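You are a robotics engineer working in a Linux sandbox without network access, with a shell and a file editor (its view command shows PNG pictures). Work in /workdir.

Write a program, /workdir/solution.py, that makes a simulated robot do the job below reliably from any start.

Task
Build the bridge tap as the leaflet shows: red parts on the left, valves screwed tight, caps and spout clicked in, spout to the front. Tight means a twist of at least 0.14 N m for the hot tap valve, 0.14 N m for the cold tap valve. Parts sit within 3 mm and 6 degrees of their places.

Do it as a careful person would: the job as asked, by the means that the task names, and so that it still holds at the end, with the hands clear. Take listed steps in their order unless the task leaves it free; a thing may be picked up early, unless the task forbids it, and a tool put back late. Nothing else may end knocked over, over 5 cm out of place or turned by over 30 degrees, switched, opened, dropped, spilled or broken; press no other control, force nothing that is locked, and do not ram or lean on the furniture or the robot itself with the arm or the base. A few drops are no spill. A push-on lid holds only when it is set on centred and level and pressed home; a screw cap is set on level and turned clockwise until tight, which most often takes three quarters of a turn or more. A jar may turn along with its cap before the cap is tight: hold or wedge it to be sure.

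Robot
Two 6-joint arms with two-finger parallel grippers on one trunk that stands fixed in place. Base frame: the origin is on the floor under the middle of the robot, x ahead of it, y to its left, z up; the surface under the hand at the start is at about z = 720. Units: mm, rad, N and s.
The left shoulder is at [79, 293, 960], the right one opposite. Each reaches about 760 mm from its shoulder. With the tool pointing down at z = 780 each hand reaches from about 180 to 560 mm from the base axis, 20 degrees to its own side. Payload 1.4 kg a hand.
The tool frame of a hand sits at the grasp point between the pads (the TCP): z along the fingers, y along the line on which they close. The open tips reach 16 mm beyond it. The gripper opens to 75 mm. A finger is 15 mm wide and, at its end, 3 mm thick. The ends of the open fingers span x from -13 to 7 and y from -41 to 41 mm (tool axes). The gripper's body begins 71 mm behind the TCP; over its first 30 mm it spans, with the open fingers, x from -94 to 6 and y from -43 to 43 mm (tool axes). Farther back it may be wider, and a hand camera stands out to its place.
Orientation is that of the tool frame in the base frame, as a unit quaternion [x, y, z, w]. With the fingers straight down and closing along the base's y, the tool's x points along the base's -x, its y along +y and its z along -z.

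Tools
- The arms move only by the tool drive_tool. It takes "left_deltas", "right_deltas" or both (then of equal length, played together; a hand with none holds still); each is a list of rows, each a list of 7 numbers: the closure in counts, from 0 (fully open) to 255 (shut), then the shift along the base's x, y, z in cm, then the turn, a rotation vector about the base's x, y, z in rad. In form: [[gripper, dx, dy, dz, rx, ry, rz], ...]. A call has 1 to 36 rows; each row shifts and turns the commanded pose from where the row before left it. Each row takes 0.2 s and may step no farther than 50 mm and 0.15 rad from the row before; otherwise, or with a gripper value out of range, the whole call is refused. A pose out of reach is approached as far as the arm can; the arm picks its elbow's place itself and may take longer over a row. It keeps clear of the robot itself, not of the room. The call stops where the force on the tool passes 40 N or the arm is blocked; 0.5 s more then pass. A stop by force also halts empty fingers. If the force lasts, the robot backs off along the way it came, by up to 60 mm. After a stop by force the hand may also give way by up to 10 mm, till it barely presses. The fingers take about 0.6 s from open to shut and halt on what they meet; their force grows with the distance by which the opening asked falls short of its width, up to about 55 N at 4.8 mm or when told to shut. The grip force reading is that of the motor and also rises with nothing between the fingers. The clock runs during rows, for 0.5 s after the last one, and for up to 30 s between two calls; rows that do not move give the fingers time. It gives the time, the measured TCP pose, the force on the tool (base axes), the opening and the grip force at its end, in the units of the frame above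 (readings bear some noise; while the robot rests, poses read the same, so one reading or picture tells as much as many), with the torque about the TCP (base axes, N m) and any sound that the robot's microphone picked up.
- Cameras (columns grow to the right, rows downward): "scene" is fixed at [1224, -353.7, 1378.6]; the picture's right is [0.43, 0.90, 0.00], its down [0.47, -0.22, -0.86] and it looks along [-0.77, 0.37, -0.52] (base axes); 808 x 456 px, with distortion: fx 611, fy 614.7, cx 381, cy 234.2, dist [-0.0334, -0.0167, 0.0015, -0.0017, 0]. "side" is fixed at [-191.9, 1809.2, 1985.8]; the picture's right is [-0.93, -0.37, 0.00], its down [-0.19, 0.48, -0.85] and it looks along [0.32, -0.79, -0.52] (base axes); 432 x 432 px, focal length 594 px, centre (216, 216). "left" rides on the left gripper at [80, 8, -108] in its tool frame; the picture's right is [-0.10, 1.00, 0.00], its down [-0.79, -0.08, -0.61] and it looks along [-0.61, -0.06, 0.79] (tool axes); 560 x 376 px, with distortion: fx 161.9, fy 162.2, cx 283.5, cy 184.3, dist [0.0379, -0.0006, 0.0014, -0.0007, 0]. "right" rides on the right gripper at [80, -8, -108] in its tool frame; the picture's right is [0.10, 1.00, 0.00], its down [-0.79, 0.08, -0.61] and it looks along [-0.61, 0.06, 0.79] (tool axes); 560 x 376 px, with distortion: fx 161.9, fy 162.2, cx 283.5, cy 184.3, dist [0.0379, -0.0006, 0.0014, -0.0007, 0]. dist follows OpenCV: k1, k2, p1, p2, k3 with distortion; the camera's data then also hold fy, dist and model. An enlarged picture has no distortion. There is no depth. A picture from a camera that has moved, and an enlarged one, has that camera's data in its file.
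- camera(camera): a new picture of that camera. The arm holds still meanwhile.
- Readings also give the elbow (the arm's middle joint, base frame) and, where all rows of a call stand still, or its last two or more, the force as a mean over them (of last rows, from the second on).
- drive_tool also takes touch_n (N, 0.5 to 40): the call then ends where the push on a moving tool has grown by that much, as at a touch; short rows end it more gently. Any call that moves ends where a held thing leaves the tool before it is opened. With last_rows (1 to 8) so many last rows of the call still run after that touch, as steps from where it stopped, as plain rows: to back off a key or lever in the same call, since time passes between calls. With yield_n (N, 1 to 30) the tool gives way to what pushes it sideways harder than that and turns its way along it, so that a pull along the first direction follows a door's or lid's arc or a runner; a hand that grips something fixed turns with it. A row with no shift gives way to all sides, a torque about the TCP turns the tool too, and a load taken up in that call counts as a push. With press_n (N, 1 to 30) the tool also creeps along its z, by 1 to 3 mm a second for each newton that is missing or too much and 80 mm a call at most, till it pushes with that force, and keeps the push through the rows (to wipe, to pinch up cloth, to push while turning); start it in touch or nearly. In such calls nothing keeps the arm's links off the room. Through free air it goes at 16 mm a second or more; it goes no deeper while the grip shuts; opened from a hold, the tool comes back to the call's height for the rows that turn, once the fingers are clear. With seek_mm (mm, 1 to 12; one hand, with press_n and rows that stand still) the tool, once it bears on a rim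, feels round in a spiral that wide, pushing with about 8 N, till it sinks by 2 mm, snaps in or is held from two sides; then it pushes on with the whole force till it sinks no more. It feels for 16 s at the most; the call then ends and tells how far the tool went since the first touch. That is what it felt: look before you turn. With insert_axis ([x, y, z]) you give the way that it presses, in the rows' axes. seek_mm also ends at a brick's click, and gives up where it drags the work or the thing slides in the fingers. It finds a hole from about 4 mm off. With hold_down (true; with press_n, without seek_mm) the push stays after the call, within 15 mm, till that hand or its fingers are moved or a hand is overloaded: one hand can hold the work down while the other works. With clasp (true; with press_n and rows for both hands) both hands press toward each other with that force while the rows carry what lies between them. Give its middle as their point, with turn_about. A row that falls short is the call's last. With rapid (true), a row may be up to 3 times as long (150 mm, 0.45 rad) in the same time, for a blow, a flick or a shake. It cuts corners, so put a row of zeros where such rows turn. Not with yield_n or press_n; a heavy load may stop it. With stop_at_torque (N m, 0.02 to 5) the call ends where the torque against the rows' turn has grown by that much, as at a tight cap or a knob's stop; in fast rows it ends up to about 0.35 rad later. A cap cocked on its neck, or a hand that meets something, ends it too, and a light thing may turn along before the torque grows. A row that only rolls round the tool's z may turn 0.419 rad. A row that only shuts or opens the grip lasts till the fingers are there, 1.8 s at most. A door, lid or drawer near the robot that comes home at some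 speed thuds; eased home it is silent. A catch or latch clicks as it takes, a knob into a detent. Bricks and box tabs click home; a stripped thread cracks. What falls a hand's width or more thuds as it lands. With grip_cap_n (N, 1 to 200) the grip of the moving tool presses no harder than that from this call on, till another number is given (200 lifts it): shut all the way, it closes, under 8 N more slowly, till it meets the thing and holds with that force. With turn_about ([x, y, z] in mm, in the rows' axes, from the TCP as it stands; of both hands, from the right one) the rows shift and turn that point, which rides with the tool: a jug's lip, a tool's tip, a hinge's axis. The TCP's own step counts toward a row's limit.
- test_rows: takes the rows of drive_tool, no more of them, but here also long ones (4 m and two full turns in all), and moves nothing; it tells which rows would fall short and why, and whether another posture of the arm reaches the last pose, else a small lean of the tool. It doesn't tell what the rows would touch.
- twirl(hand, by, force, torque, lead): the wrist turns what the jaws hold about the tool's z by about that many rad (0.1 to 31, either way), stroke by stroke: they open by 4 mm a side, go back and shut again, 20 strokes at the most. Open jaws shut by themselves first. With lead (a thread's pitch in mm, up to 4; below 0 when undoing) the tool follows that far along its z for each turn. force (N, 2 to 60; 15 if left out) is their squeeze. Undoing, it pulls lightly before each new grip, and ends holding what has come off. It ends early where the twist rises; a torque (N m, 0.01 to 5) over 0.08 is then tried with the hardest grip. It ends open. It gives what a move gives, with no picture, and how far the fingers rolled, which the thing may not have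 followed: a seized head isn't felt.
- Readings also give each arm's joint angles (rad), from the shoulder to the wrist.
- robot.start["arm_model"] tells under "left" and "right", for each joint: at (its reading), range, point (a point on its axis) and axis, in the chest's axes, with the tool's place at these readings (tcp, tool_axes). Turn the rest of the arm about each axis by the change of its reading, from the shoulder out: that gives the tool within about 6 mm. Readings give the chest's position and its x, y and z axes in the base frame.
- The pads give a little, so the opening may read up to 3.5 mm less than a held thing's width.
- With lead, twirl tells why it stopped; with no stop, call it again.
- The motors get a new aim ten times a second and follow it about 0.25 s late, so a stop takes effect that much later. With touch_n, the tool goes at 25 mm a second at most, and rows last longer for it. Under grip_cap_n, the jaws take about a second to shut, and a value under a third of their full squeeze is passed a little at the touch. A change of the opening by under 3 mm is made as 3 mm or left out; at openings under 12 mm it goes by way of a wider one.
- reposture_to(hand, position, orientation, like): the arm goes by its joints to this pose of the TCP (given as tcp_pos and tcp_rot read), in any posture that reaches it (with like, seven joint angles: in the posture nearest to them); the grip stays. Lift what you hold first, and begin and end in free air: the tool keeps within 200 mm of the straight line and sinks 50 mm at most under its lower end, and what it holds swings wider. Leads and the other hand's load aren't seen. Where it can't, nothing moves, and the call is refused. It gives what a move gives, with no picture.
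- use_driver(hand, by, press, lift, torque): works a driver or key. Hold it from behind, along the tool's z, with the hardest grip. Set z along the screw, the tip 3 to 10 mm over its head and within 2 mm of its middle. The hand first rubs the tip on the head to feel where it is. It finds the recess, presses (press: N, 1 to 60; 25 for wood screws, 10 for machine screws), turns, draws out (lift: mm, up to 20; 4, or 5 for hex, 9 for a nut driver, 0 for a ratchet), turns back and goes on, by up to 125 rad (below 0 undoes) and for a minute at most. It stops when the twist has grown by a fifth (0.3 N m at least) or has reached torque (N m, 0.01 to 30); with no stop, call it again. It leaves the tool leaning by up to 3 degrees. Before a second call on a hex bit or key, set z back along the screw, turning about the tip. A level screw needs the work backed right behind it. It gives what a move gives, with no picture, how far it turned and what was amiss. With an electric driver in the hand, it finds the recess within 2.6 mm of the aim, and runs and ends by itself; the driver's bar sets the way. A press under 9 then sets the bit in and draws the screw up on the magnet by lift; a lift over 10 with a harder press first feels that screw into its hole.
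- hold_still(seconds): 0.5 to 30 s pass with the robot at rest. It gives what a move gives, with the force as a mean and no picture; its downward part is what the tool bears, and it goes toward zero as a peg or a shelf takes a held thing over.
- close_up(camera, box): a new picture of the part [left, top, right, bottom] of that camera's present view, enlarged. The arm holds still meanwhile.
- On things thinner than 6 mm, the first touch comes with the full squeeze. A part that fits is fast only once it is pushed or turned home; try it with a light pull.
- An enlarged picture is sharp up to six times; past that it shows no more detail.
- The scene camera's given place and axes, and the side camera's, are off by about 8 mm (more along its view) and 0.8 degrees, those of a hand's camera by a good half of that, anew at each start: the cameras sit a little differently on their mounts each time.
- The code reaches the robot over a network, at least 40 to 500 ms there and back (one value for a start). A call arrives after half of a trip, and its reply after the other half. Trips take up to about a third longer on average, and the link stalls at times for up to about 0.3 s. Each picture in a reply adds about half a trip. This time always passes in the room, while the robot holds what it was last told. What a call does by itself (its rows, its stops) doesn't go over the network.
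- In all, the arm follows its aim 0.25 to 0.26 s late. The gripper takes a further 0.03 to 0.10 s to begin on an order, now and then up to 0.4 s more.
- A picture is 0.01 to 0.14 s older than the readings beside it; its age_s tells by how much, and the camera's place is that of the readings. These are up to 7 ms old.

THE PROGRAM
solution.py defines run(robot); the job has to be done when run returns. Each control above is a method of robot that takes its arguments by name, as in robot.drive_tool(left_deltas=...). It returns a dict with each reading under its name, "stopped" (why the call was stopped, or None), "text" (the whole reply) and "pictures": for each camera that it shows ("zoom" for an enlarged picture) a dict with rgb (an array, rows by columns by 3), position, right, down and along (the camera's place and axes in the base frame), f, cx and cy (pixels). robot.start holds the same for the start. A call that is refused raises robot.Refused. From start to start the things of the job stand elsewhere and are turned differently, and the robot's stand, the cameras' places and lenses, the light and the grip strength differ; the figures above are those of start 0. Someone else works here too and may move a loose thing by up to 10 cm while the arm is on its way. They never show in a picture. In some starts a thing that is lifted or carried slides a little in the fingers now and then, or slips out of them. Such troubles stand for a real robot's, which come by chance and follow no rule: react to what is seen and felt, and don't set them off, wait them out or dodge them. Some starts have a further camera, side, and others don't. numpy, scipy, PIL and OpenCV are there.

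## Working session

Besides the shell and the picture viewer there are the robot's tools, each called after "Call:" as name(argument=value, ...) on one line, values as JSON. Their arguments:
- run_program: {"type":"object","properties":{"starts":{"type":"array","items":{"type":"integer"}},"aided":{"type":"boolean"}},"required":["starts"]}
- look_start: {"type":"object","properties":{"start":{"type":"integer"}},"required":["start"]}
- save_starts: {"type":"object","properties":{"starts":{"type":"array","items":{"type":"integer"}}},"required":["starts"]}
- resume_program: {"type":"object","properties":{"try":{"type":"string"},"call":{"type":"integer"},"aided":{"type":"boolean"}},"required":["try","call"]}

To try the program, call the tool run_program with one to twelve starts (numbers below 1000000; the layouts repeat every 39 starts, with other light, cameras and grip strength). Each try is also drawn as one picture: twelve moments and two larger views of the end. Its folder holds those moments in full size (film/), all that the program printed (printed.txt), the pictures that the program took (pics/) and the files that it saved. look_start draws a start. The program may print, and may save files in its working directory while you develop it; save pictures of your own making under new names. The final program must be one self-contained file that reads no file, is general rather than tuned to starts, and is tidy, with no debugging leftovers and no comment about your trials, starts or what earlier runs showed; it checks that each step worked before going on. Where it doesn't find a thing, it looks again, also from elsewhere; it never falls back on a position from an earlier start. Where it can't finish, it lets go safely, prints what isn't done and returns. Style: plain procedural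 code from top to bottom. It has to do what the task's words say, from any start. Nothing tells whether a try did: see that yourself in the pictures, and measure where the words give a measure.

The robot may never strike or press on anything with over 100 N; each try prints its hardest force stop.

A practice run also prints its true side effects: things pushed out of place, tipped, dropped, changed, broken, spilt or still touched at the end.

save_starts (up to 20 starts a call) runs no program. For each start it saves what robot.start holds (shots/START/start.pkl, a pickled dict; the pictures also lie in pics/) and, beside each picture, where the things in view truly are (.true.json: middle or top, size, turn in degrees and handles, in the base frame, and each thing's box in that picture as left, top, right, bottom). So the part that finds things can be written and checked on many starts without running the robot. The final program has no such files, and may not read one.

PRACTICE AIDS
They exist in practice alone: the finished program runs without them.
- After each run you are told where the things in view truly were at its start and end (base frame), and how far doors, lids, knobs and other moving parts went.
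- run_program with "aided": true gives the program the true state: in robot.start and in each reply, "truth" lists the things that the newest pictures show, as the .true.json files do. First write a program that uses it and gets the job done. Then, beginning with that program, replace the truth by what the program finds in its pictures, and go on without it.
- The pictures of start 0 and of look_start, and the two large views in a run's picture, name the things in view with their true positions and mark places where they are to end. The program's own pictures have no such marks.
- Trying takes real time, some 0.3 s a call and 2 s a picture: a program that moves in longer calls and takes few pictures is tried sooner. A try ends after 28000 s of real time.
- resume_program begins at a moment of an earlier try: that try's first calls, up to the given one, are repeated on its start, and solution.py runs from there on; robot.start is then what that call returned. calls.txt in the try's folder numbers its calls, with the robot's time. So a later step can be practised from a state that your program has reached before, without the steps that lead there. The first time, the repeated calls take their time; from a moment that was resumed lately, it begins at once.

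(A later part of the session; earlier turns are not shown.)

```bash
cd /workdir/dev; wc -l p_*.py hooks.py; cat p_math.py p_arm.py
```

```text
   146 p_arm.py
   260 p_find.py
   117 p_fit.py
   347 p_hold.py
   124 p_main.py
    86 p_math.py
   126 p_parts.py
   224 p_plan.py
   132 p_see.py
   179 p_solid.py
   159 p_stage.py
    81 p_start.py
    96 p_work.py
    49 hooks.py
  2126 total
import itertools

import numpy as np
import cv2
from scipy.optimize import least_squares
from scipy.spatial import ConvexHull
from scipy.spatial.transform import Rotation

X, Y, Z = np.eye(3)


# ---------------------------------------------------------------- poses (4 x 4, mm)

def unit(v):
    return np.asarray(v, float) / (np.linalg.norm(v) + 1e-12)


def rot(vector):
    return cv2.Rodrigues(np.array(vector, float))[0]


def rotvec(R):
    return Rotation.from_matrix(R).as_rotvec()


def pose(p=(0, 0, 0), R=None):
    T = np.eye(4)
    T[:3, 3] = p
    if R is not None:
        T[:3, :3] = R
    return T


def inv(T):
    return pose(-T[:3, :3].T @ T[:3, 3], T[:3, :3].T)


def apply(T, points):
    points = np.asarray(points, float)
    if T.ndim == 3:
        return points @ T[:, :3, :3].transpose(0, 2, 1) + (T[:, :3, 3] if points.ndim == 1 else T[:, None, :3, 3])
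    return points @ T[:3, :3].T + T[:3, 3]


def shifted(T, by):
    return pose(by) @ T


def turned(T, vector, about):
    R = rot(vector)
    return pose(about - R @ about, R) @ T


def swing(a, b):
    """The smallest rotation vector that takes direction a to direction b."""
    a, b = unit(a), unit(b)
    c = np.cross(a, b)
    if np.linalg.norm(c) < 1e-9:
        return np.zeros(3) if a @ b > 0 else np.pi * unit(np.cross(a, Y if abs(a[0]) > .9 else X))
    return unit(c) * np.arctan2(np.linalg.norm(c), a @ b)


def wrap(angle, period=2 * np.pi):
    return (angle + period / 2) % period - period / 2


def heading(v):
    return np.arctan2(v[1], v[0])


def lean(T):
    return np.arccos(np.clip(T[2, 2], -1, 1))


def spin(angle):
    return pose(R=rot(Z * angle))


def between(A, B, share):
    return pose(A[:3, 3] + share * (B - A)[:3, 3], rot(share * rotvec(B[:3, :3] @ A[:3, :3].T)) @ A[:3, :3])


def tool_pose(p, azimuth, pitch):
    """The tool at p, leaning from straight down by pitch toward the azimuth."""
    return pose(p, rot(Z * azimuth) @ rot(-Y * pitch) @ np.diag([-1., 1, -1]))
from hooks import log, show, mark, trace  # dev
from p_fit import *

# ---------------------------------------------------------------- the arms

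# Joints: yaw, shoulder, elbow, wrist pitch, wrist yaw, roll. At zero the upper arm stands up and the tool points down.
LINKS = np.array([[20, 0, 0], [0, 0, 264], [245, 0, 60], [0, 0, -74], [0, 0, 0], [-44, 0, -166.3]])
AXES = np.array([Z, Y, Y, Y, X, Z])
LOWEST = np.array([-2.58, -1.53, -1.53, -3.10, -1.53, -2.05])
HIGHEST = np.array([2.58, 2.05, 1.48, -.035, 1.53, 2.05])
ZERO = np.array([0, 0, 1, 1, 1, 0]) * np.pi / 2
SIGNS = dict(left=np.array([-1, 1, 1, 1, 1, 1]), right=np.array([1, 1, 1, 1, -1, -1]))
FRICTION = np.array([.009, .0035, .012, .012, .0145, .0135])  # by how much a sliding joint trails its command
LEVERAGE = np.array([0, 5.5e-5, 1.3e-5, 7e-5, 0, 0])  # and how much more for each mm that the hand stands out from it
DROOP = np.array([.0008, .003, .003, .001, -.001, .0008])
STIFFNESS = np.array([80, 80, 80, 10, 10, 10]) * 1000.0
FLIP = np.diag([-1., 1, -1])

ARMS = {}
WORLD = dict(clicked=False, stopped=None)


def forward(arm, q):
    """The tool's pose for these joints, and how its point and turn change with each."""
    R, p, points, axes = np.eye(3), arm['hub'], [], []
    for angle, axis, link in zip(q, AXES, LINKS):
        points.append(p)
        axes.append(R @ axis)
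        R = R @ rot(axis * angle)
        p = p + R @ link
    return pose(p, R @ FLIP), np.c_[np.cross(axes, p - np.array(points)), axes].T


def inverse(arm, T):
    """The joints for one pose or many; not a number where the arm is too short."""
    R = T[..., :3, :3] @ FLIP
    w = T[..., :3, 3] - R @ LINKS[5] - arm['hub']
    yaw = np.arctan2(w[..., 1], w[..., 0])
    c, s = np.cos(yaw)[..., None], np.sin(yaw)[..., None]
    ahead, aside = c * R[..., 0, :] + s * R[..., 1, :], c * R[..., 1, :] - s * R[..., 0, :]
    pitch = wrap(np.arctan2(ahead[..., 2], R[..., 2, 2]) + 1) - 1
    r = np.hypot(w[..., 0], w[..., 1]) - LINKS[0, 0] - LINKS[3, 2] * np.sin(pitch)
    z = w[..., 2] - LINKS[3, 2] * np.cos(pitch)
    upper, fore = LINKS[1, 2], np.linalg.norm(LINKS[2])
    with np.errstate(invalid='ignore'):
        bend = np.arccos((r * r + z * z - upper ** 2 - fore ** 2) / (2 * upper * fore))
    shoulder = np.arctan2(r, z) - np.arctan2(fore * np.sin(bend), upper + fore * np.cos(bend))
    elbow = bend - np.arctan2(LINKS[2, 0], LINKS[2, 2])
    return np.stack([yaw, shoulder, elbow, pitch - shoulder - elbow, -np.arcsin(np.clip(aside[..., 2], -1, 1)),
                     np.arctan2(aside[..., 0], aside[..., 1])], -1)


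def take_readings(reply):
    for hand, arm in ARMS.items():
        q = (np.array(reply[hand + '_joint angles'])[[0, 1, 3, 4, 5, 6]] - ZERO) * SIGNS[hand]
        T, J = forward(arm, q)
        arm['q'] = q + np.linalg.pinv(J[:3]) @ (reply[hand + '_tcp_pos'] - T[:3, 3])
        arm['gap'] = reply[hand + '_finger_gap']
        arm['force'] = np.r_[reply[hand + '_contact_force'], reply[hand + '_torque']]
    WORLD['reply'] = reply
    return reply


def set_up_arms(robot):
    WORLD['robot'] = robot
    chest = np.array(robot.start['chest position'], float)
    for hand, y in (('left', 300), ('right', -300)):
        ARMS[hand] = dict(hand=hand, hub=chest.round() + [60, y, 0], grip=0, slack=np.zeros((2, 6)), load=None)
    take_readings(robot.start)
    for arm in ARMS.values():
        arm['aim'] = forward(arm, arm['q'])[0]


def send(arm, aims, **options):
    """Plays commanded joint sets, one a row (more rows where a step is too long). Tells whether all were played."""
    rows, last = [], arm['aim']
    for q in aims:
        T = forward(arm, np.clip(q, LOWEST + .005, HIGHEST - .005))[0]
        shift, turn = T[:3, 3] - last[:3, 3], rotvec(T[:3, :3] @ last[:3, :3].T)
        count = int(max(np.linalg.norm(shift) / 49, np.linalg.norm(turn) / .147)) + 1
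        rows += [[arm['grip']] + (np.r_[shift / 10, turn] / count).tolist()] * count
        last = T
    arm['aim'] = last
    for part in np.array_split(rows, (len(rows) + 35) // 36):
        part = [[int(row[0])] + row[1:].tolist() for row in part]
        reply = take_readings(WORLD['robot'].drive_tool(**{arm['hand'] + '_deltas': part}, **options))
        WORLD['stopped'] = reply['stopped']
        WORLD['clicked'] |= any(word in line for line in reply['text'].split('\n') if 'heard' in line
                                for word in ('snap', 'click'))
        if reply['stopped']:
            regain(arm)
            return False
    return True


def regain(arm):
    """After a stop, gives the arm a known command again."""
    T = forward(arm, np.clip(at_rest(arm, arm['q']), LOWEST + .005, HIGHEST - .005))[0]
    try:
        reply = take_readings(WORLD['robot'].reposture_to(
            hand=arm['hand'], position=T[:3, 3].tolist(), orientation=Rotation.from_matrix(T[:3, :3]).as_quat().tolist(),
            like=list(WORLD['reply'][arm['hand'] + '_joint angles'])))
        arm['aim'] = forward(arm, arm['q'])[0] if reply['stopped'] else T
    except WORLD['robot'].Refused:
        arm['aim'] = forward(arm, arm['q'])[0]


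def command(arm, q, side=0, push=np.zeros(6)):
    """What to command so that the joints come to q, each sliding to the given side (0: at rest) against its friction,
    while the tool bears its load and puts a force and torque (N, N mm) on the work."""
    T, J = forward(arm, q)
    load = np.zeros(6)
    if arm['load']:
        weight, centre = arm['load']
        load = weight * J.T @ np.r_[Z, np.cross(T[:3, :3] @ centre, Z)] / STIFFNESS
    levers = J.T @ np.r_[Z, np.cross(T[:3, :3] @ [-44, 0, -110], Z)]
    band = FRICTION + LEVERAGE * np.abs(levers) + .06 * np.abs(load) + (arm['slack'][0] - arm['slack'][1]) / 2
    return q - DROOP + arm['slack'].mean(0) + side * band + load + J.T @ push / STIFFNESS


def at_rest(arm, q):
    """The command that leaves the joints at q. Under a load it lets friction bear a share, to stay near the tool."""
    lead = np.linalg.norm((forward(arm, command(arm, q))[0] - forward(arm, q)[0])[:3, 3])
    return command(arm, q, np.clip((lead - 35) / 30, 0, .75) * np.array([0, 1, .4, .5, 0, 0]))


def follow(arm, path, learn=True, push=np.zeros(6), **options):
    """Takes the joints through a path, and learns their friction from where they end."""
    if not np.isfinite(path).all():
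        return False
    side, last, aims = np.zeros(6), arm['q'], []
    for q in path:
        side = np.clip(side + (q - last) / .0012, -1, 1)
        aims.append(command(arm, q, side, push))
        last = q
    before = arm['q']  # dev
    done = send(arm, aims + aims[-1:] * 2 + [at_rest(arm, last)], **options)
    trace(arm, before, last, side, aims[-1], learn, len(aims))  # dev
    if done and learn:
        miss = np.clip(last - arm['q'], -.012, .012) * .2
        arm['slack'] = np.clip(arm['slack'] + miss * np.array([side > .99, side < -.99]), -.012, .012)
    return done


def eased(count):
    t = np.arange(1, count + 1) / count
    return t * t * (3 - 2 * t)
```

```bash
cd /workdir/dev; cat p_solid.py p_parts.py p_plan.py
```

```text
from p_math import *

# ---------------------------------------------------------------- solids and their outlines

def lathe(profile, origin=(0, 0, 0), axis=Z, seen=True):
    """A turned solid. The profile runs anticlockwise through (radius, height, is the corner a visible line)."""
    a = np.array(profile, float)
    d = np.diff(a[:, :2], axis=0)
    length = np.linalg.norm(d, axis=1)
    along = d / length[:, None]
    normal = np.c_[along[:, 1], -along[:, 0]]
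    T = pose(origin, rot(swing(Z, axis)))
    mid = (a[:, 1].max() + a[:, 1].min()) / 2
    return dict(T=T, rz=a[:, :2], line=a[:, 2] > 0, along=along, normal=normal, length=length, seen=seen,
                level=(normal * a[:-1, :2]).sum(1), middle=apply(T, [0, 0, mid]),
                reach=np.hypot(a[:, 0], a[:, 1] - mid).max())


def hull(points, seen=True, lined=True):
    """The convex solid round these points. Without lined, only its silhouette shows."""
    points = np.array(points, float)
    h = ConvexHull(points)
    face, corner = np.nonzero(h.neighbors > np.arange(len(h.neighbors))[:, None])
    other = h.neighbors[face, corner]
    bent = (h.equations[face, :3] * h.equations[other, :3]).sum(1) < .9999
    face, corner, other = face[bent], corner[bent], other[bent]
    middle = points.mean(0)
    return dict(T=np.eye(4), normal=h.equations[:, :3], level=-h.equations[:, 3], seen=seen, lined=lined,
                start=points[h.simplices[face, (corner + 1) % 3]], end=points[h.simplices[face, (corner + 2) % 3]],
                faces=np.c_[face, other], middle=middle, reach=np.linalg.norm(points - middle, axis=1).max())


def box(x0, x1, y0, y1, z0, z1, seen=True):
    return hull([(x, y, z) for x in (x0, x1) for y in (y0, y1) for z in (z0, z1)], seen)


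def moved(solids, T, seen=True):
    return [dict(s, T=T @ s['T'], middle=apply(T, s['middle']), seen=seen and s['seen']) for s in solids]


def spread(lengths, step):
    """For pieces of these lengths: the piece and the fraction along it of evenly spaced samples."""
    count = np.maximum(1, np.round(lengths / step)).astype(int)
    piece = np.repeat(np.arange(len(count)), count)
    return piece, (np.arange(len(piece)) - (np.cumsum(count) - count)[piece] + .5) / count[piece]


def solid_outline(s, eye, step):
    """Points, tangents and outward directions of the lines that one solid shows to an eye (its own frame)."""
    if 'rz' not in s:
        facing = (s['normal'] @ eye > s['level'])[s['faces']].sum(1)
        shown = facing > 0 if s['lined'] else facing == 1
        start, run = s['start'][shown], (s['end'] - s['start'])[shown]
        length = np.linalg.norm(run, axis=1)
        i, t = spread(length, step)
        return start[i] + t[:, None] * run[i], (run / length[:, None])[i], s['normal'][s['faces'][shown]].sum(1)[i]
    rz, normal = s['rz'], s['normal']
    away, bearing = np.hypot(eye[0], eye[1]), heading(eye)
    i, t = spread(2 * np.pi * rz[:, 0], step)
    angle = 2 * np.pi * t
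    before, after = np.maximum(i - 1, 0), np.minimum(i, len(normal) - 1)
    if np.allclose(rz[0], rz[-1]):
        before = (i - 1) % len(normal)
    front = [normal[k, 0] * away * np.cos(angle) + normal[k, 1] * eye[2] > s['level'][k] for k in (before, after)]
    keep = ((front[0] != front[1]) | (s['line'][i] & front[0])) & (rz[i, 0] > 1) & (i < len(rz) - 1)
    rings = np.c_[rz[i], angle, np.zeros((len(i), 2)), np.ones(len(i)), normal[before] + normal[after]][keep]
    with np.errstate(divide='ignore', invalid='ignore'):
        graze = (s['level'] - normal[:, 1] * eye[2]) / (normal[:, 0] * away)
    k = np.flatnonzero((np.abs(graze) < 1) & (normal[:, 0] > 0) & (s['length'] > .4 * step))
    i, t = spread(s['length'][k], step)
    k = k[i]
    flank = np.c_[rz[k] + s['along'][k] * (t * s['length'][k])[:, None], np.arccos(graze[k]), s['along'][k],
                  np.zeros(len(k)), normal[k]]
    r, z, angle, dr, dz, around, nr, nz = np.r_[rings, flank, flank * [1, 1, -1, 1, 1, 1, 1, 1]].T
    c, n = np.cos(angle + bearing), np.sin(angle + bearing)
    return np.c_[r * c, r * n, z], np.c_[dr * c - around * n, dr * n + around * c, dz], np.c_[nr * c, nr * n, nz]


def hidden(solids, points, eye):
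    """Which points have one of the solids between them and the eye."""
    out = np.zeros(len(points), bool)
    rays = eye - points
    span = np.linalg.norm(rays, axis=1)
    rays = rays / span[:, None]
    for s in solids:
        to = s['middle'] - points
        ahead = np.clip((to * rays).sum(1), 0, span)
        k = np.flatnonzero(~out & (((to - ahead[:, None] * rays) ** 2).sum(1) < s['reach'] ** 2))
        if not len(k):
            continue
        p, d = apply(inv(s['T']), points[k]), rays[k] @ s['T'][:3, :3]
        with np.errstate(divide='ignore', invalid='ignore'):
            if 'rz' in s:
                nr, nz = s['normal'].T
                g, h = s['level'] - nz * p[:, 2:], -nz * d[:, 2:]
                a = nr ** 2 * (d[:, :2] ** 2).sum(1)[:, None] - h * h
                b = nr ** 2 * (p[:, :2] * d[:, :2]).sum(1)[:, None] - g * h
                c = nr ** 2 * (p[:, :2] ** 2).sum(1)[:, None] - g * g
                root = np.sqrt(b * b - a * c + 1e-9)
                for t in ((-b - root) / a, (-b + root) / a):
                    r = np.hypot(p[:, :1] + t * d[:, :1], p[:, 1:2] + t * d[:, 1:2]) - s['rz'][:-1, 0]
                    z = p[:, 2:] + t * d[:, 2:] - s['rz'][:-1, 1]
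                    on = r * s['along'][:, 0] + z * s['along'][:, 1]
                    hit = (t > 0) & (t < span[k, None]) & (on >= 0) & (on <= s['length']) & (abs(r * nr + z * nz) < .05)
                    out[k] |= hit.any(1)
            else:
                rate = d @ s['normal'].T
                t = (s['level'] - p @ s['normal'].T) / (rate + 1e-12)
                enter, leave = np.where(rate < 0, t, 0).max(1), np.where(rate >= 0, t, 1e9).min(1)
                out[k] |= (enter < leave) & (enter < span[k])
    return out


def outline(solids, T, view, screens=(), gap=6):
    """The visible lines of a thing at pose T, about gap pixels apart: points and tangents in the thing's frame."""
    eye = apply(inv(T), view['T'][:3, 3])
    found = []
    for s in solids:
        if s['seen']:
            step = gap * max(np.linalg.norm(s['middle'] - eye), 90) / view['f']
            p, t, n = solid_outline(s, apply(inv(s['T']), eye), step)
            found.append(np.c_[apply(s['T'], p), t @ s['T'][:3, :3].T, n @ s['T'][:3, :3].T])
    found = np.concatenate(found)
    found = found[in_view(view, apply(T, found[:, :3]), 3)]
    lifted = found[:, :3] + .25 * found[:, 6:]
    found = found[~hidden(list(solids) + moved(screens, inv(T)), lifted, eye)]
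    return found[:, :3], found[:, 3:6]


def project(view, points):
    c = apply(inv(view['T']), points)
    return c[..., :2] / np.maximum(c[..., 2:], 1) * view['f'] + view['c'], c[..., 2]


def in_view(view, points, margin=0):
    uv, depth = project(view, points)
    return (depth > 20) & (uv >= margin).all(-1) & (uv <= np.array(view['rgb'].shape[1::-1]) - 1 - margin).all(-1)


def distance(solids, points, far=40):
    """How far points are from the nearest of the solids (below 0 inside one), up to far."""
    flat = points.reshape(-1, 3)
    out = np.full(len(flat), float(far))
    low, high = flat.min(0), flat.max(0)
    for s in solids:
        span = s['reach'] + far
        if (s['middle'] < low - span).any() or (s['middle'] > high + span).any():
            continue
        k = np.flatnonzero(((flat - s['middle']) ** 2).sum(1) < span ** 2)
        p = apply(inv(s['T']), flat[k])
        if 'rz' in s:
            r, z = np.hypot(p[:, :1], p[:, 1:2]) - s['rz'][:-1, 0], p[:, 2:] - s['rz'][:-1, 1]
            on = r * s['along'][:, 0] + z * s['along'][:, 1]
            off = r * s['normal'][:, 0] + z * s['normal'][:, 1]
            d = np.sqrt((off ** 2 + (on - np.clip(on, 0, s['length'])) ** 2).min(1))
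            rise = s['along'][:, 1] * s['length']
            d[(((z >= 0) != (z >= rise)) & (off * rise < 0)).sum(1) % 2 == 1] *= -1
        else:
            d = (p @ s['normal'].T - s['level']).max(1)
        out[k] = np.minimum(out[k], d)
    return out.reshape(points.shape[:-1])


def skin(solids, step):
    """Points about a step apart over the solids: on the edges of flat-sided ones, all round turned ones."""
    found = []
    for s in solids:
        if 'rz' in s:
            i, t = spread(s['length'], step)
            ring = np.r_[s['rz'][i] + s['along'][i] * (t * s['length'][i])[:, None], s['rz'][s['line']]]
            i, t = spread(2 * np.pi * ring[:, 0], step)
            p = np.c_[ring[i, 0] * np.cos(2 * np.pi * t), ring[i, 0] * np.sin(2 * np.pi * t), ring[i, 1]]
        else:
            run = s['end'] - s['start']
            i, t = spread(np.linalg.norm(run, axis=1), step)
            p = np.r_[s['start'], s['end'], s['start'][i] + t[:, None] * run[i]]
        found.append(apply(s['T'], p))
    found = np.concatenate(found)
    return found[np.unique(np.round(found / (.6 * step)), axis=0, return_index=True)[1]]
from p_solid import *

# ---------------------------------------------------------------- the kit, each part upright on its own origin

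TABLE, BOARD = -48, -30  # heights under the deck's top
BOARD_MIDDLE, BOARD_HALF = np.array([-20, 0]), np.array([165, 400])
PAD = np.array([0, 0, 9.])  # the point between the finger pads that grips


def make_deck():
    solids = [box(-54.3, 54.3, -139.3, 139.3, -29.3, -.4)]
    for y in (-90, 90):
        solids.append(lathe([(9.9, 0, 1), (9.9, 30.5, 0), (7, 34, 1), (5.4, 34, 1), (5.4, 10, 0), (0, 10, 0)], (0, y, 0)))
        solids.append(lathe([(6.4, -1, 0), (6.4, .1, 1), (0, .1, 0)], (-42, y, 0)))
    return solids


def make_body():
    pillar = [(10.9, 20, 0), (10.9, 0, 1), (16.7, 0, 1), (16.7, 4, 1), (15, 7.3, 0), (15, 25.4, 0), (17.5, 32, 0),
              (17.5, 48.4, 0), (16, 55, 0), (16, 56, 1), (16, 63, 1), (18, 65.7, 1), (18, 70, 1), (10.2, 70, 1),
              (10.2, 50, 0), (0, 50, 0)]
    boss = [(0, 26, 0), (12.5, 26, 0), (15.75, 32.2, 0), (15.75, 73.7, 0), (17.4, 75, 1), (17.4, 78, 1), (12.6, 78, 1),
            (12.6, 50, 0), (0, 50, 0)]
    return [lathe([(9.65, -75, 0), (9.65, 75, 0)], (0, 0, 40.2), Y), lathe(boss), lathe(pillar, 90 * Y), lathe(pillar, -90 * Y)]


def make_valve():
    nut = [(13.34 * np.cos(a), 13.34 * np.sin(a), z) for a in np.arange(6) * np.pi / 3 for z in (0, 12)]
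    return [hull(nut), lathe([(0, -20, 0), (8.5, -20, 1), (9.7, -18.5, 0), (9.7, 0, 0)]),
            lathe([(10.4, 12, 0), (10.4, 12.5, 1), (7.7, 12.5, 1), (7.7, 19.9, 1), (4.1, 19.9, 1), (4.1, 46.1, 0),
                   (3, 48, 1), (0, 48, 0)])]


def make_handle():
    spoke = [(3.9, 11.3, 0), (3.2, 19.9, 0)] + [(5.5 * np.cos(a), 25.5 + 5.5 * np.sin(a), 0) for a in (-.5, 0, .5, 1, 1.57)]
    hub = lathe([(4.6, 0, 1), (11.3, 0, 1), (11.3, 13.75, 1), (10, 16, 1), (4.6, 16, 1), (4.6, 0, 1)])
    return [hub] + [lathe(spoke, 8.15 * Z, way) for way in (X, Y, -X, -Y)]


def make_spout():
    stem = [(0, 0, 0), (9.3, 0, 1), (9.8, 2.9, 0), (9.8, 23.5, 1), (14, 23.5, 1), (14, 29.7, 0), (11, 37.7, 1),
            (9.7, 37.7, 1), (9.7, 143.5, 0)]
    outlet = [(0, 110.9, 0), (11.25, 110.9, 1), (11.25, 126.1, 1), (9.7, 128.4, 0), (9.7, 143.5, 0)]
    bend = [np.array([60 * np.cos(a) - 60, 0, 143.5 + 60 * np.sin(a)]) for a in np.linspace(0, np.pi, 13)]
    return [lathe(stem), lathe(outlet, -120 * X)] + [lathe([(9.7, 0, 0), (9.7, np.linalg.norm(b - a), 0)], a, b - a)
                                                     for a, b in zip(bend, bend[1:])]


def make_kind(solids, weight, order, entry, clear, catch, grips):
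    """weight: in N. order: into how many like positions the part turns (0: round). entry, clear: at what height over
    its seat it first bears, and is free to move aside. catch: how far off it still enters. grips: the width, the
    pads' height (or the frame of the tube that they take), and the range of the tool's lean in degrees."""
    count = order if order in (1, 4) else 24
    turns = [spin(a) for a in np.arange(count) * 2 * np.pi / count]
    sides = np.arange(24) * np.pi / 12 if order == 1 else [np.pi / 4]
    holds = [((at if np.ndim(at) else pose(at * Z)) @ tool_pose(0 * Z, side, np.radians(degrees)) @ pose(-PAD), width)
             for width, at, first, last in grips for degrees in np.arange(first, last + 1, 7.5) for side in sides]
    points = skin(solids, 9)
    return dict(solids=solids, weight=weight, order=order, entry=entry, clear=clear, catch=catch, skin=points,
                paint=skin(solids, 4), tip=points[:, 2].min() * Z, middle=(points.min(0) + points.max(0)) / 2,
                centre=points.mean(0), turns=np.array(turns), holds=np.array([h[0] for h in holds]),
                widths=np.array([h[1] for h in holds]))


FLANGE = [(10.9, 0, 1), (27, 0, 1), (27, 7.85, 1), (22, 10.1, 0), (16, 12, 0), (10.9, 12, 1), (10.9, 0, 1)]
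SHROUD = [(14.2, 0, 1), (18.5, 0, 1), (18.5, 12.4, 0), (16.9, 17, 0), (12.2, 24, 1), (8.4, 24, 1), (8.4, 14, 1),
          (14.2, 14, 1), (14.2, 0, 1)]
CAP = [(0, 0, 0), (11, 0, 1), (11, 9.1, 0), (9.1, 10.3, 0), (8.8, 10.3, 1), (5.4, 11.6, 0), (0, 12.2, 0)]
BUSH = [(10.2, 0, 1), (11, 0, 1), (12.6, 1.5, 0), (12.6, 26, 1), (16, 26, 1), (16, 35, 1), (10.2, 35, 1), (10.2, 0, 1)]
NECK = pose([-60, 0, 203.5], rot(Y * np.pi / 2))

KINDS = dict(
    flange=make_kind([lathe(FLANGE)], .5, 0, 34, 34, 3.5, [(54, 11.3, -45, 67.5), (54, 1, 112.5, 225)]),
    body=make_kind(make_body(), 5.7, 1, 22, 22, 3, [(35, 63, -112.5, 112.5)]),
    valve=make_kind(make_valve(), .7, 6, 20, 20, 1.7, [(8.2, 33, -120, 120), (19.4, -10, 75, 285)]),
    shroud=make_kind([lathe(SHROUD)], .3, 0, 12, 48, 1.4,
                     [(37, 11.8, -45, 67.5), (37, 6, 75, 105), (37, 3, 112.5, 225), (37, 6, 232.5, 307.5)]),
    handle=make_kind(make_handle(), .4, 4, 24, 24, 1.6, [(22.6, 16, -45, 67.5)]),
    cap=make_kind([lathe(CAP)], .1, 0, 7.2, 8, 1.4,
                  [(22, 11.3, -45, 67.5), (22, 5, 75, 105), (22, 1, 112.5, 225), (22, 5, 232.5, 307.5)]),
    bush=make_kind([lathe(BUSH)], .3, 0, 26, 26, 1.6, [(32, 37, -45, 67.5), (25.2, 10, 75, 307.5)]),
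    spout=make_kind(make_spout(), 2.5, 1, 23.5, 23.5, 1.3,
                    [(19.4, 76, 52.5, 112.5), (19.4, 92, 45, 75), (19.4, 120, 52.5, 127.5), (19.4, NECK, 30, 150),
                     (19.4, NECK, 210, 330)]))
DECK = make_deck()


def make_fingers(gap):
    solids = []
    for side in (1, -1):
        tip = [(6.1, 0, 16), (6.1, 2.8, 16), (6.5, 0, 15.6), (6.5, 2.8, 15.6), (-5.7, 0, 16), (-5.7, 2.8, 16)]
        knee = [(6.5, .7, -11.1), (6.5, 7.6, -11.1), (-29, .7, -11.1), (-29, 4.6, -11.1)]
        root = [(6.5, 2.3, -40), (6.5, 19.7, -40), (-53.7, 2.8, -40), (-53.7, 13.7, -40)]
        for corners in (tip + knee, knee + root):
            s = hull((np.array(corners) + Y * gap / 2) * [1, side, 1], lined=False)
            outer = (s['start'][:, 2] != s['end'][:, 2]) | (s['start'][:, 2] > 10)
            solids.append(dict(s, start=s['start'][outer], end=s['end'][outer], faces=s['faces'][outer]))
    return solids


def make_gripper(gap):
    solids = make_fingers(gap) + [box(-94, 6, -43, 43, -90, -71, False),
                                  lathe([(0, -195, 0), (30, -195, 0), (30, -90, 0), (0, -90, 0)], -44 * X, seen=False)]
    for side in (1, -1):
        corners = [(x, side * (gap / 2 + y), z) for y in (2, 25) for x, z in ((6.5, -40), (-54, -40), (6.5, -71), (-94, -71))]
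        solids.append(hull(corners, False))
    return solids


def make_feelers():
    """Points over the hand: place in the tool's frame, share of the opening that shifts it, room that it needs."""
    rows = []
    for side in (1, -1):
        for z, thick, room in ((15.6, 2.8, 1), (8, 4.2, 1.5), (0, 5.6, 2.5), (-11, 7.6, 3), (-25, 13.5, 4), (-40, 20, 5),
                               (-55, 25, 6), (-71, 25, 6)):
            far = -5.7 - .857 * (16 - z) if z > -50 else -94 + 1.2 * (z + 71)
            for x in np.linspace(6.2, far, 2 + int((6 - far) / 30)):
                rows += [(x, side * y, z, side / 2, room) for y in (0, thick)]
    rows += [(x, y, z, 0, 6) for x in (6, -44, -94) for y in (-43, -14, 14, 43) for z in (-71, -90)]
    rows += [(-44, 0, z, 0, 38) for z in (-120, -160, -195)] + [(x, 0, -120, 0, 12) for x in (5, 30, 55)]
    rows += [(88 - .61 * a + .79 * b, y, -118 + .79 * a + .61 * b, 0, 4)
             for a in (-12, 12) for b in (-12, 12) for y in (-20, -7, 7, 20)]
    return np.array(rows, float)


FEELERS = make_feelers()
from p_see import *

# ---------------------------------------------------------------- room for the hand

SAFE_LOW = LOWEST + [.1, .1, .58, .1, .12, .12]
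SAFE_HIGH = HIGHEST - [.1, .1, .1, .08, .12, .12]
FRAME = [box(-60, 130, -400, 400, 810, 885, False)] + [box(10, 115, y - 55, y + 55, 885, 1010, False) for y in (-300, 300)]
CLEATS = box(-64, 64, -150, 150, BOARD - 10, BOARD + 8, False)
BENCH = [box(-900, 900, -1200, 1200, TABLE - 60, TABLE, False), box(-185, 145, -400, 400, TABLE - 20, BOARD, False),
         hull([(x + (z + 48) * .2, y, z) for x in (175, 400) for y in (-700, 700) for z in (-48, 260)], False)]
RISE = 50  # how far the hand stands off before and after a grip
WIDE, NARROW = 17, 9  # by how much the fingers open beyond a part's width


def placed(part):
    return moved(part['kind']['solids'], part['T'])


def things(*but):
    """What stands on the bench and the deck, but for the given parts and those that are held."""
    solids = moved(DECK[1:], WORLD['deck']) + WORLD['rests']
    for part in WORLD['parts']:
        if part['T'] is not None and not any(part is other for other in but + tuple(a['part'] for a in ARMS.values())):
            solids = solids + placed(part)
    return solids


def deck_block():
    return moved([DECK[0], CLEATS], WORLD['deck'])


def surroundings(*but):
    """All that a hand must keep off."""
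    return FRAME + moved(BENCH, WORLD['deck']) + deck_block() + things(*but)


def partner(arm):
    return ARMS['left' if arm['hand'] == 'right' else 'right']


def hand_solids(arm):
    return moved(make_gripper(arm['gap']), tool(arm), False)


def feelers(gap):
    return FEELERS[:, :3] + np.outer(FEELERS[:, 3] * gap, Y)


def room(poses, gaps, solids):
    """For tool poses: how much more room than needed the finger tips have, and the rest of the hand."""
    spare = np.empty((len(poses), len(FEELERS)))
    for k in range(0, len(poses), 150):
        T = poses[k:k + 150]
        points = apply(T, FEELERS[:, :3]) + (FEELERS[:, 3] * gaps[k:k + 150, None])[..., None] * T[:, None, :3, 1]
        spare[k:k + 150] = distance(solids, points, 52) - FEELERS[:, 4]
    tips = FEELERS[:, 2] > -5
    return spare[:, tips].min(1), spare[:, ~tips].min(1)


def comfort(q):
    """How well the arm likes these joints: minus infinity near a limit or out of reach."""
    margin = np.minimum(q - SAFE_LOW, SAFE_HIGH - q)
    score = -8 * np.maximum(0, .25 - margin).sum(-1) - 3 * q[..., 4] ** 2 - .5 * q[..., 5] ** 2
    score -= 25 * np.maximum(0, -.72 - q[..., 2])
    return np.where((margin > 0).all(-1), score, -np.inf)


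def opening(width, leeway=WIDE):
    return np.minimum(width + leeway, 75)


def way_off(T):
    """The way in which an open hand at pose (or poses) T leaves a part: upward, but in the plane of the fingers."""
    way = Z - T[..., :3, 1] * T[..., 2:3, 1]
    return way / (np.linalg.norm(way, axis=-1, keepdims=True) + 1e-9)


def backed(T, by):
    T = T.copy()
    T[..., :3, 3] += by * way_off(T)
    return T


def rate_holds(part, T, rise, solids, allowed=True, give=0):
    """Rates each way of holding a part at pose T (0 at best), for a hand that also goes straight up from there by
    rise and may lack give (mm) of the room it wants. Gives the scores and the tool's poses, each by hand and hold.
    Without solids, only the reach counts."""
    kind = part['kind']
    poses = (T @ kind['turns'])[None] @ kind['holds'][:, None]
    lever = np.cross(apply(T, kind['centre']) - poses[..., :3, 3] - poses[..., :3, :3] @ PAD, Z)
    strain = kind['weight'] * (np.abs((lever * poses[..., :3, 1]).sum(-1)) / 40 + .5 * np.hypot(*poses[..., :2, 2].T).T)
    for failed in part['failures']:
        strain += 25 * np.maximum(0, (poses * failed)[..., :3, :3].sum((-1, -2)) - 2.7)
    allowed = np.broadcast_to(allowed, (2, len(poses)))
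    own = moved(kind['solids'], T)
    checks = [(0, NARROW, solids, np.inf), (0, WIDE + 3, own, np.inf), (.3 * rise, NARROW, solids, np.inf),
              (.3 * rise, WIDE + 3, own, np.inf), (rise, WIDE, solids + own, np.inf), (0, WIDE + 3, solids, 7)]
    scores = np.full((2,) + poses.shape[:2], -np.inf)
    for arm, score, some in zip(ARMS.values(), scores, allowed):
        stations = poses[some], shifted(poses[some], rise * Z), backed(poses[some], rise)
        score[some] = np.min([comfort(joints(arm, S)) for S in stations], axis=0) - strain[some]
        spare = np.full(score.shape, 10.)
        for height, leeway, others, cost in checks if solids else ():
            k = np.nonzero(score > -30)
            if len(k[0]):
                tips, rest = room(backed(poses[k], height), opening(kind['widths'][k[0]], leeway), others)
                spare[k] = np.minimum(spare[k], rest)
                lack = np.maximum(0, -np.minimum(tips, rest))
                score[k] -= np.where(lack > give, cost, 2 * lack)
        k = np.nonzero(score > -30)
        if solids and len(k[0]):
            eyes, aim = apply(backed(poses[k], .8 * rise), arm['lens'][:3, 3]), apply(poses[k], PAD)
            lines = eyes[:, None] + np.linspace(.1, .75, 8)[:, None] * (aim - eyes)[:, None]
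            score[k] -= .5 * (10 - np.maximum(0, distance(solids, lines, 10).min(1)))
        score[:] = np.where(score > -30, score + 6 * np.sqrt(np.maximum(spare, 0) / 10) - 6, -np.inf)
    return scores.max(2), poses[np.arange(len(poses)), scores.argmax(2)]


# ---------------------------------------------------------------- moves

JOINT_STEP = np.array([.075, .075, .09, .13, .14, .16])


def glide(arm, goal, pace=14, learn=True):
    """Takes the tool along a straight line, by pace (mm) a row on average."""
    start = tool(arm)
    length = np.linalg.norm((goal - start)[:3, 3]) + 200 * np.linalg.norm(rotvec(goal[:3, :3] @ start[:3, :3].T))
    path = joints(arm, np.array([between(start, goal, t) for t in eased(int(length / pace) + 2)]))
    return follow(arm, path, learn)


def steer(arm, goal, within=(1.2, 1.5, .025, .025), point=PAD, along=Z, tries=8):
    """Corrects the tool till a point of it is within bounds (sideways, height, tilt, turn), by as few joints as will
    do, the wrist first. Sideways is measured across the direction along."""
    weigh = np.diag(1 / np.array(within)[[0, 0, 1, 2, 2, 3]])
    weigh[:2, 2] = -along[:2] / along[2] / within[0]
    for attempt in range(tries + 1):
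        T = tool(arm)
        miss = weigh @ np.r_[apply(goal, point) - apply(T, point), rotvec(goal[:3, :3] @ T[:3, :3].T)]
        if np.abs(np.r_[np.hypot(*miss[:2]), miss[2:]]).max() < 1 or attempt == tries:
            log('steer', attempt, miss)  # dev
            return attempt < tries
        J = weigh @ rates(arm, point)
        for used in ([3, 4, 5], [0, 3, 4, 5], [1, 3, 4, 5], [0, 1, 3, 4, 5], [0, 1, 2, 3, 4, 5]):
            step = np.zeros(6)
            step[used] = np.linalg.solve(J[:, used].T @ J[:, used] + 100 * np.eye(len(used)), J[:, used].T @ miss)
            if np.abs(miss - J @ step).max() < .6:
                break
        step *= min(1, .06 / np.abs(step).max())
        follow(arm, [arm['q'] + step * t for t in eased(1 + int(np.abs(step).max() / .02))])


def rates(arm, point):
    """How a point of the tool, and its turn, change with each joint."""
    T = tool(arm)
    steps = [tool(arm, arm['q'] + step) for step in np.eye(6) * 1e-4]
    return np.array([np.r_[apply(S, point) - apply(T, point), rotvec(S[:3, :3] @ T[:3, :3].T)] for S in steps]).T * 1e4


def raised(arm, T, height):
    """Joints for a pose lifted to a height, drawn toward the arm as far as its reach asks."""
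    inward = unit((arm['hub'] - T[:3, 3]) * [1, 1, 0])
    lift = max(0, height - T[2, 3])
    for share, pull in [(1, d) for d in range(0, 121, 15)] + [(.6, 0), (.6, 30), (.3, 0), (.3, 15)]:
        q = joints(arm, shifted(T, share * lift * Z + pull * inward))
        if ((q > LOWEST + [.05, .05, .45, .05, .05, .05]) & (q < HIGHEST - .05)).all():
            return q
    return joints(arm, T)


def route(stations, haste):
    """Rows of joints that run through these stations without a halt, slowly at both ends."""
    stations = np.array(stations)
    marks = np.r_[0, np.cumsum((np.abs(np.diff(stations, axis=0)) / JOINT_STEP).max(1) / haste + 1e-6)]
    at = eased(int(marks[-1] * 1.15) + 3) * marks[-1]
    return np.array([np.interp(at, marks, column) for column in stations.T]).T


def travel(arm, goal):
    """Takes the hand, and what it holds, to a pose by the lowest way that keeps well clear of everything."""
    start, end = tool(arm), joints(arm, goal)
    if not np.isfinite(end).all():
        return False
    solids = surroundings() + hand_solids(partner(arm))
    points, needs = feelers(arm['gap']), FEELERS[:, 4]
    if arm['part']:
        carried = apply(arm['held'], arm['part']['kind']['skin'])
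        points, needs = np.r_[points, carried], np.r_[needs, np.ones(len(carried))]
    best = None
    for height in WORLD['deck'][2, 3] + np.array([0, 60, 100, 140, 180, 230, 290, 360]):
        path = route([arm['q'], raised(arm, start, height), raised(arm, goal, height), end], .7 if arm['part'] else 1)
        poses = np.array([tool(arm, q) for pair in zip((np.r_[[arm['q']], path[:-1]] + path) / 2, path) for q in pair])
        spare = (distance(solids, apply(poses, points), 65) - needs).min(1)
        away = [np.linalg.norm((poses - T)[:, :2, 3], axis=1) for T in (start, goal)]
        wanted = np.minimum(22, np.minimum(min(spare[0], 22) - 2 + away[0] * .4, min(spare[-1], 22) - 2 + away[1] * .4))
        if best is None or (spare - wanted).min() > best[0] + 1:
            best = (spare - wanted).min(), path
        if best[0] >= 0:
            break
    log('travel', arm['hand'], goal[:3, 3], 'rows', len(best[1]), 'spare', best[0])  # dev
    return follow(arm, best[1])


def park(arm):
    side = np.sign(arm['hub'][1])
    goal = tool_pose([270, side * 470, WORLD['deck'][2, 3] + 220], side * .65, .25)
    if np.linalg.norm((tool(arm) - goal)[:3, 3]) > 40:
        travel(arm, goal)


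def take_turn(hand):
    """Gives the arm that is to work next, with the other out of its way."""
    park(partner(ARMS[hand]))
    return ARMS[hand]


def counts(gap):
    return int(np.clip(255 * (1 - gap / 75), 0, 255))


def set_gap(arm, gap):
    """Opens the fingers to a gap; 0 shuts them with all their force."""
    arm['grip'] = counts(gap)
    send(arm, [at_rest(arm, arm['q'])] * 2)
```

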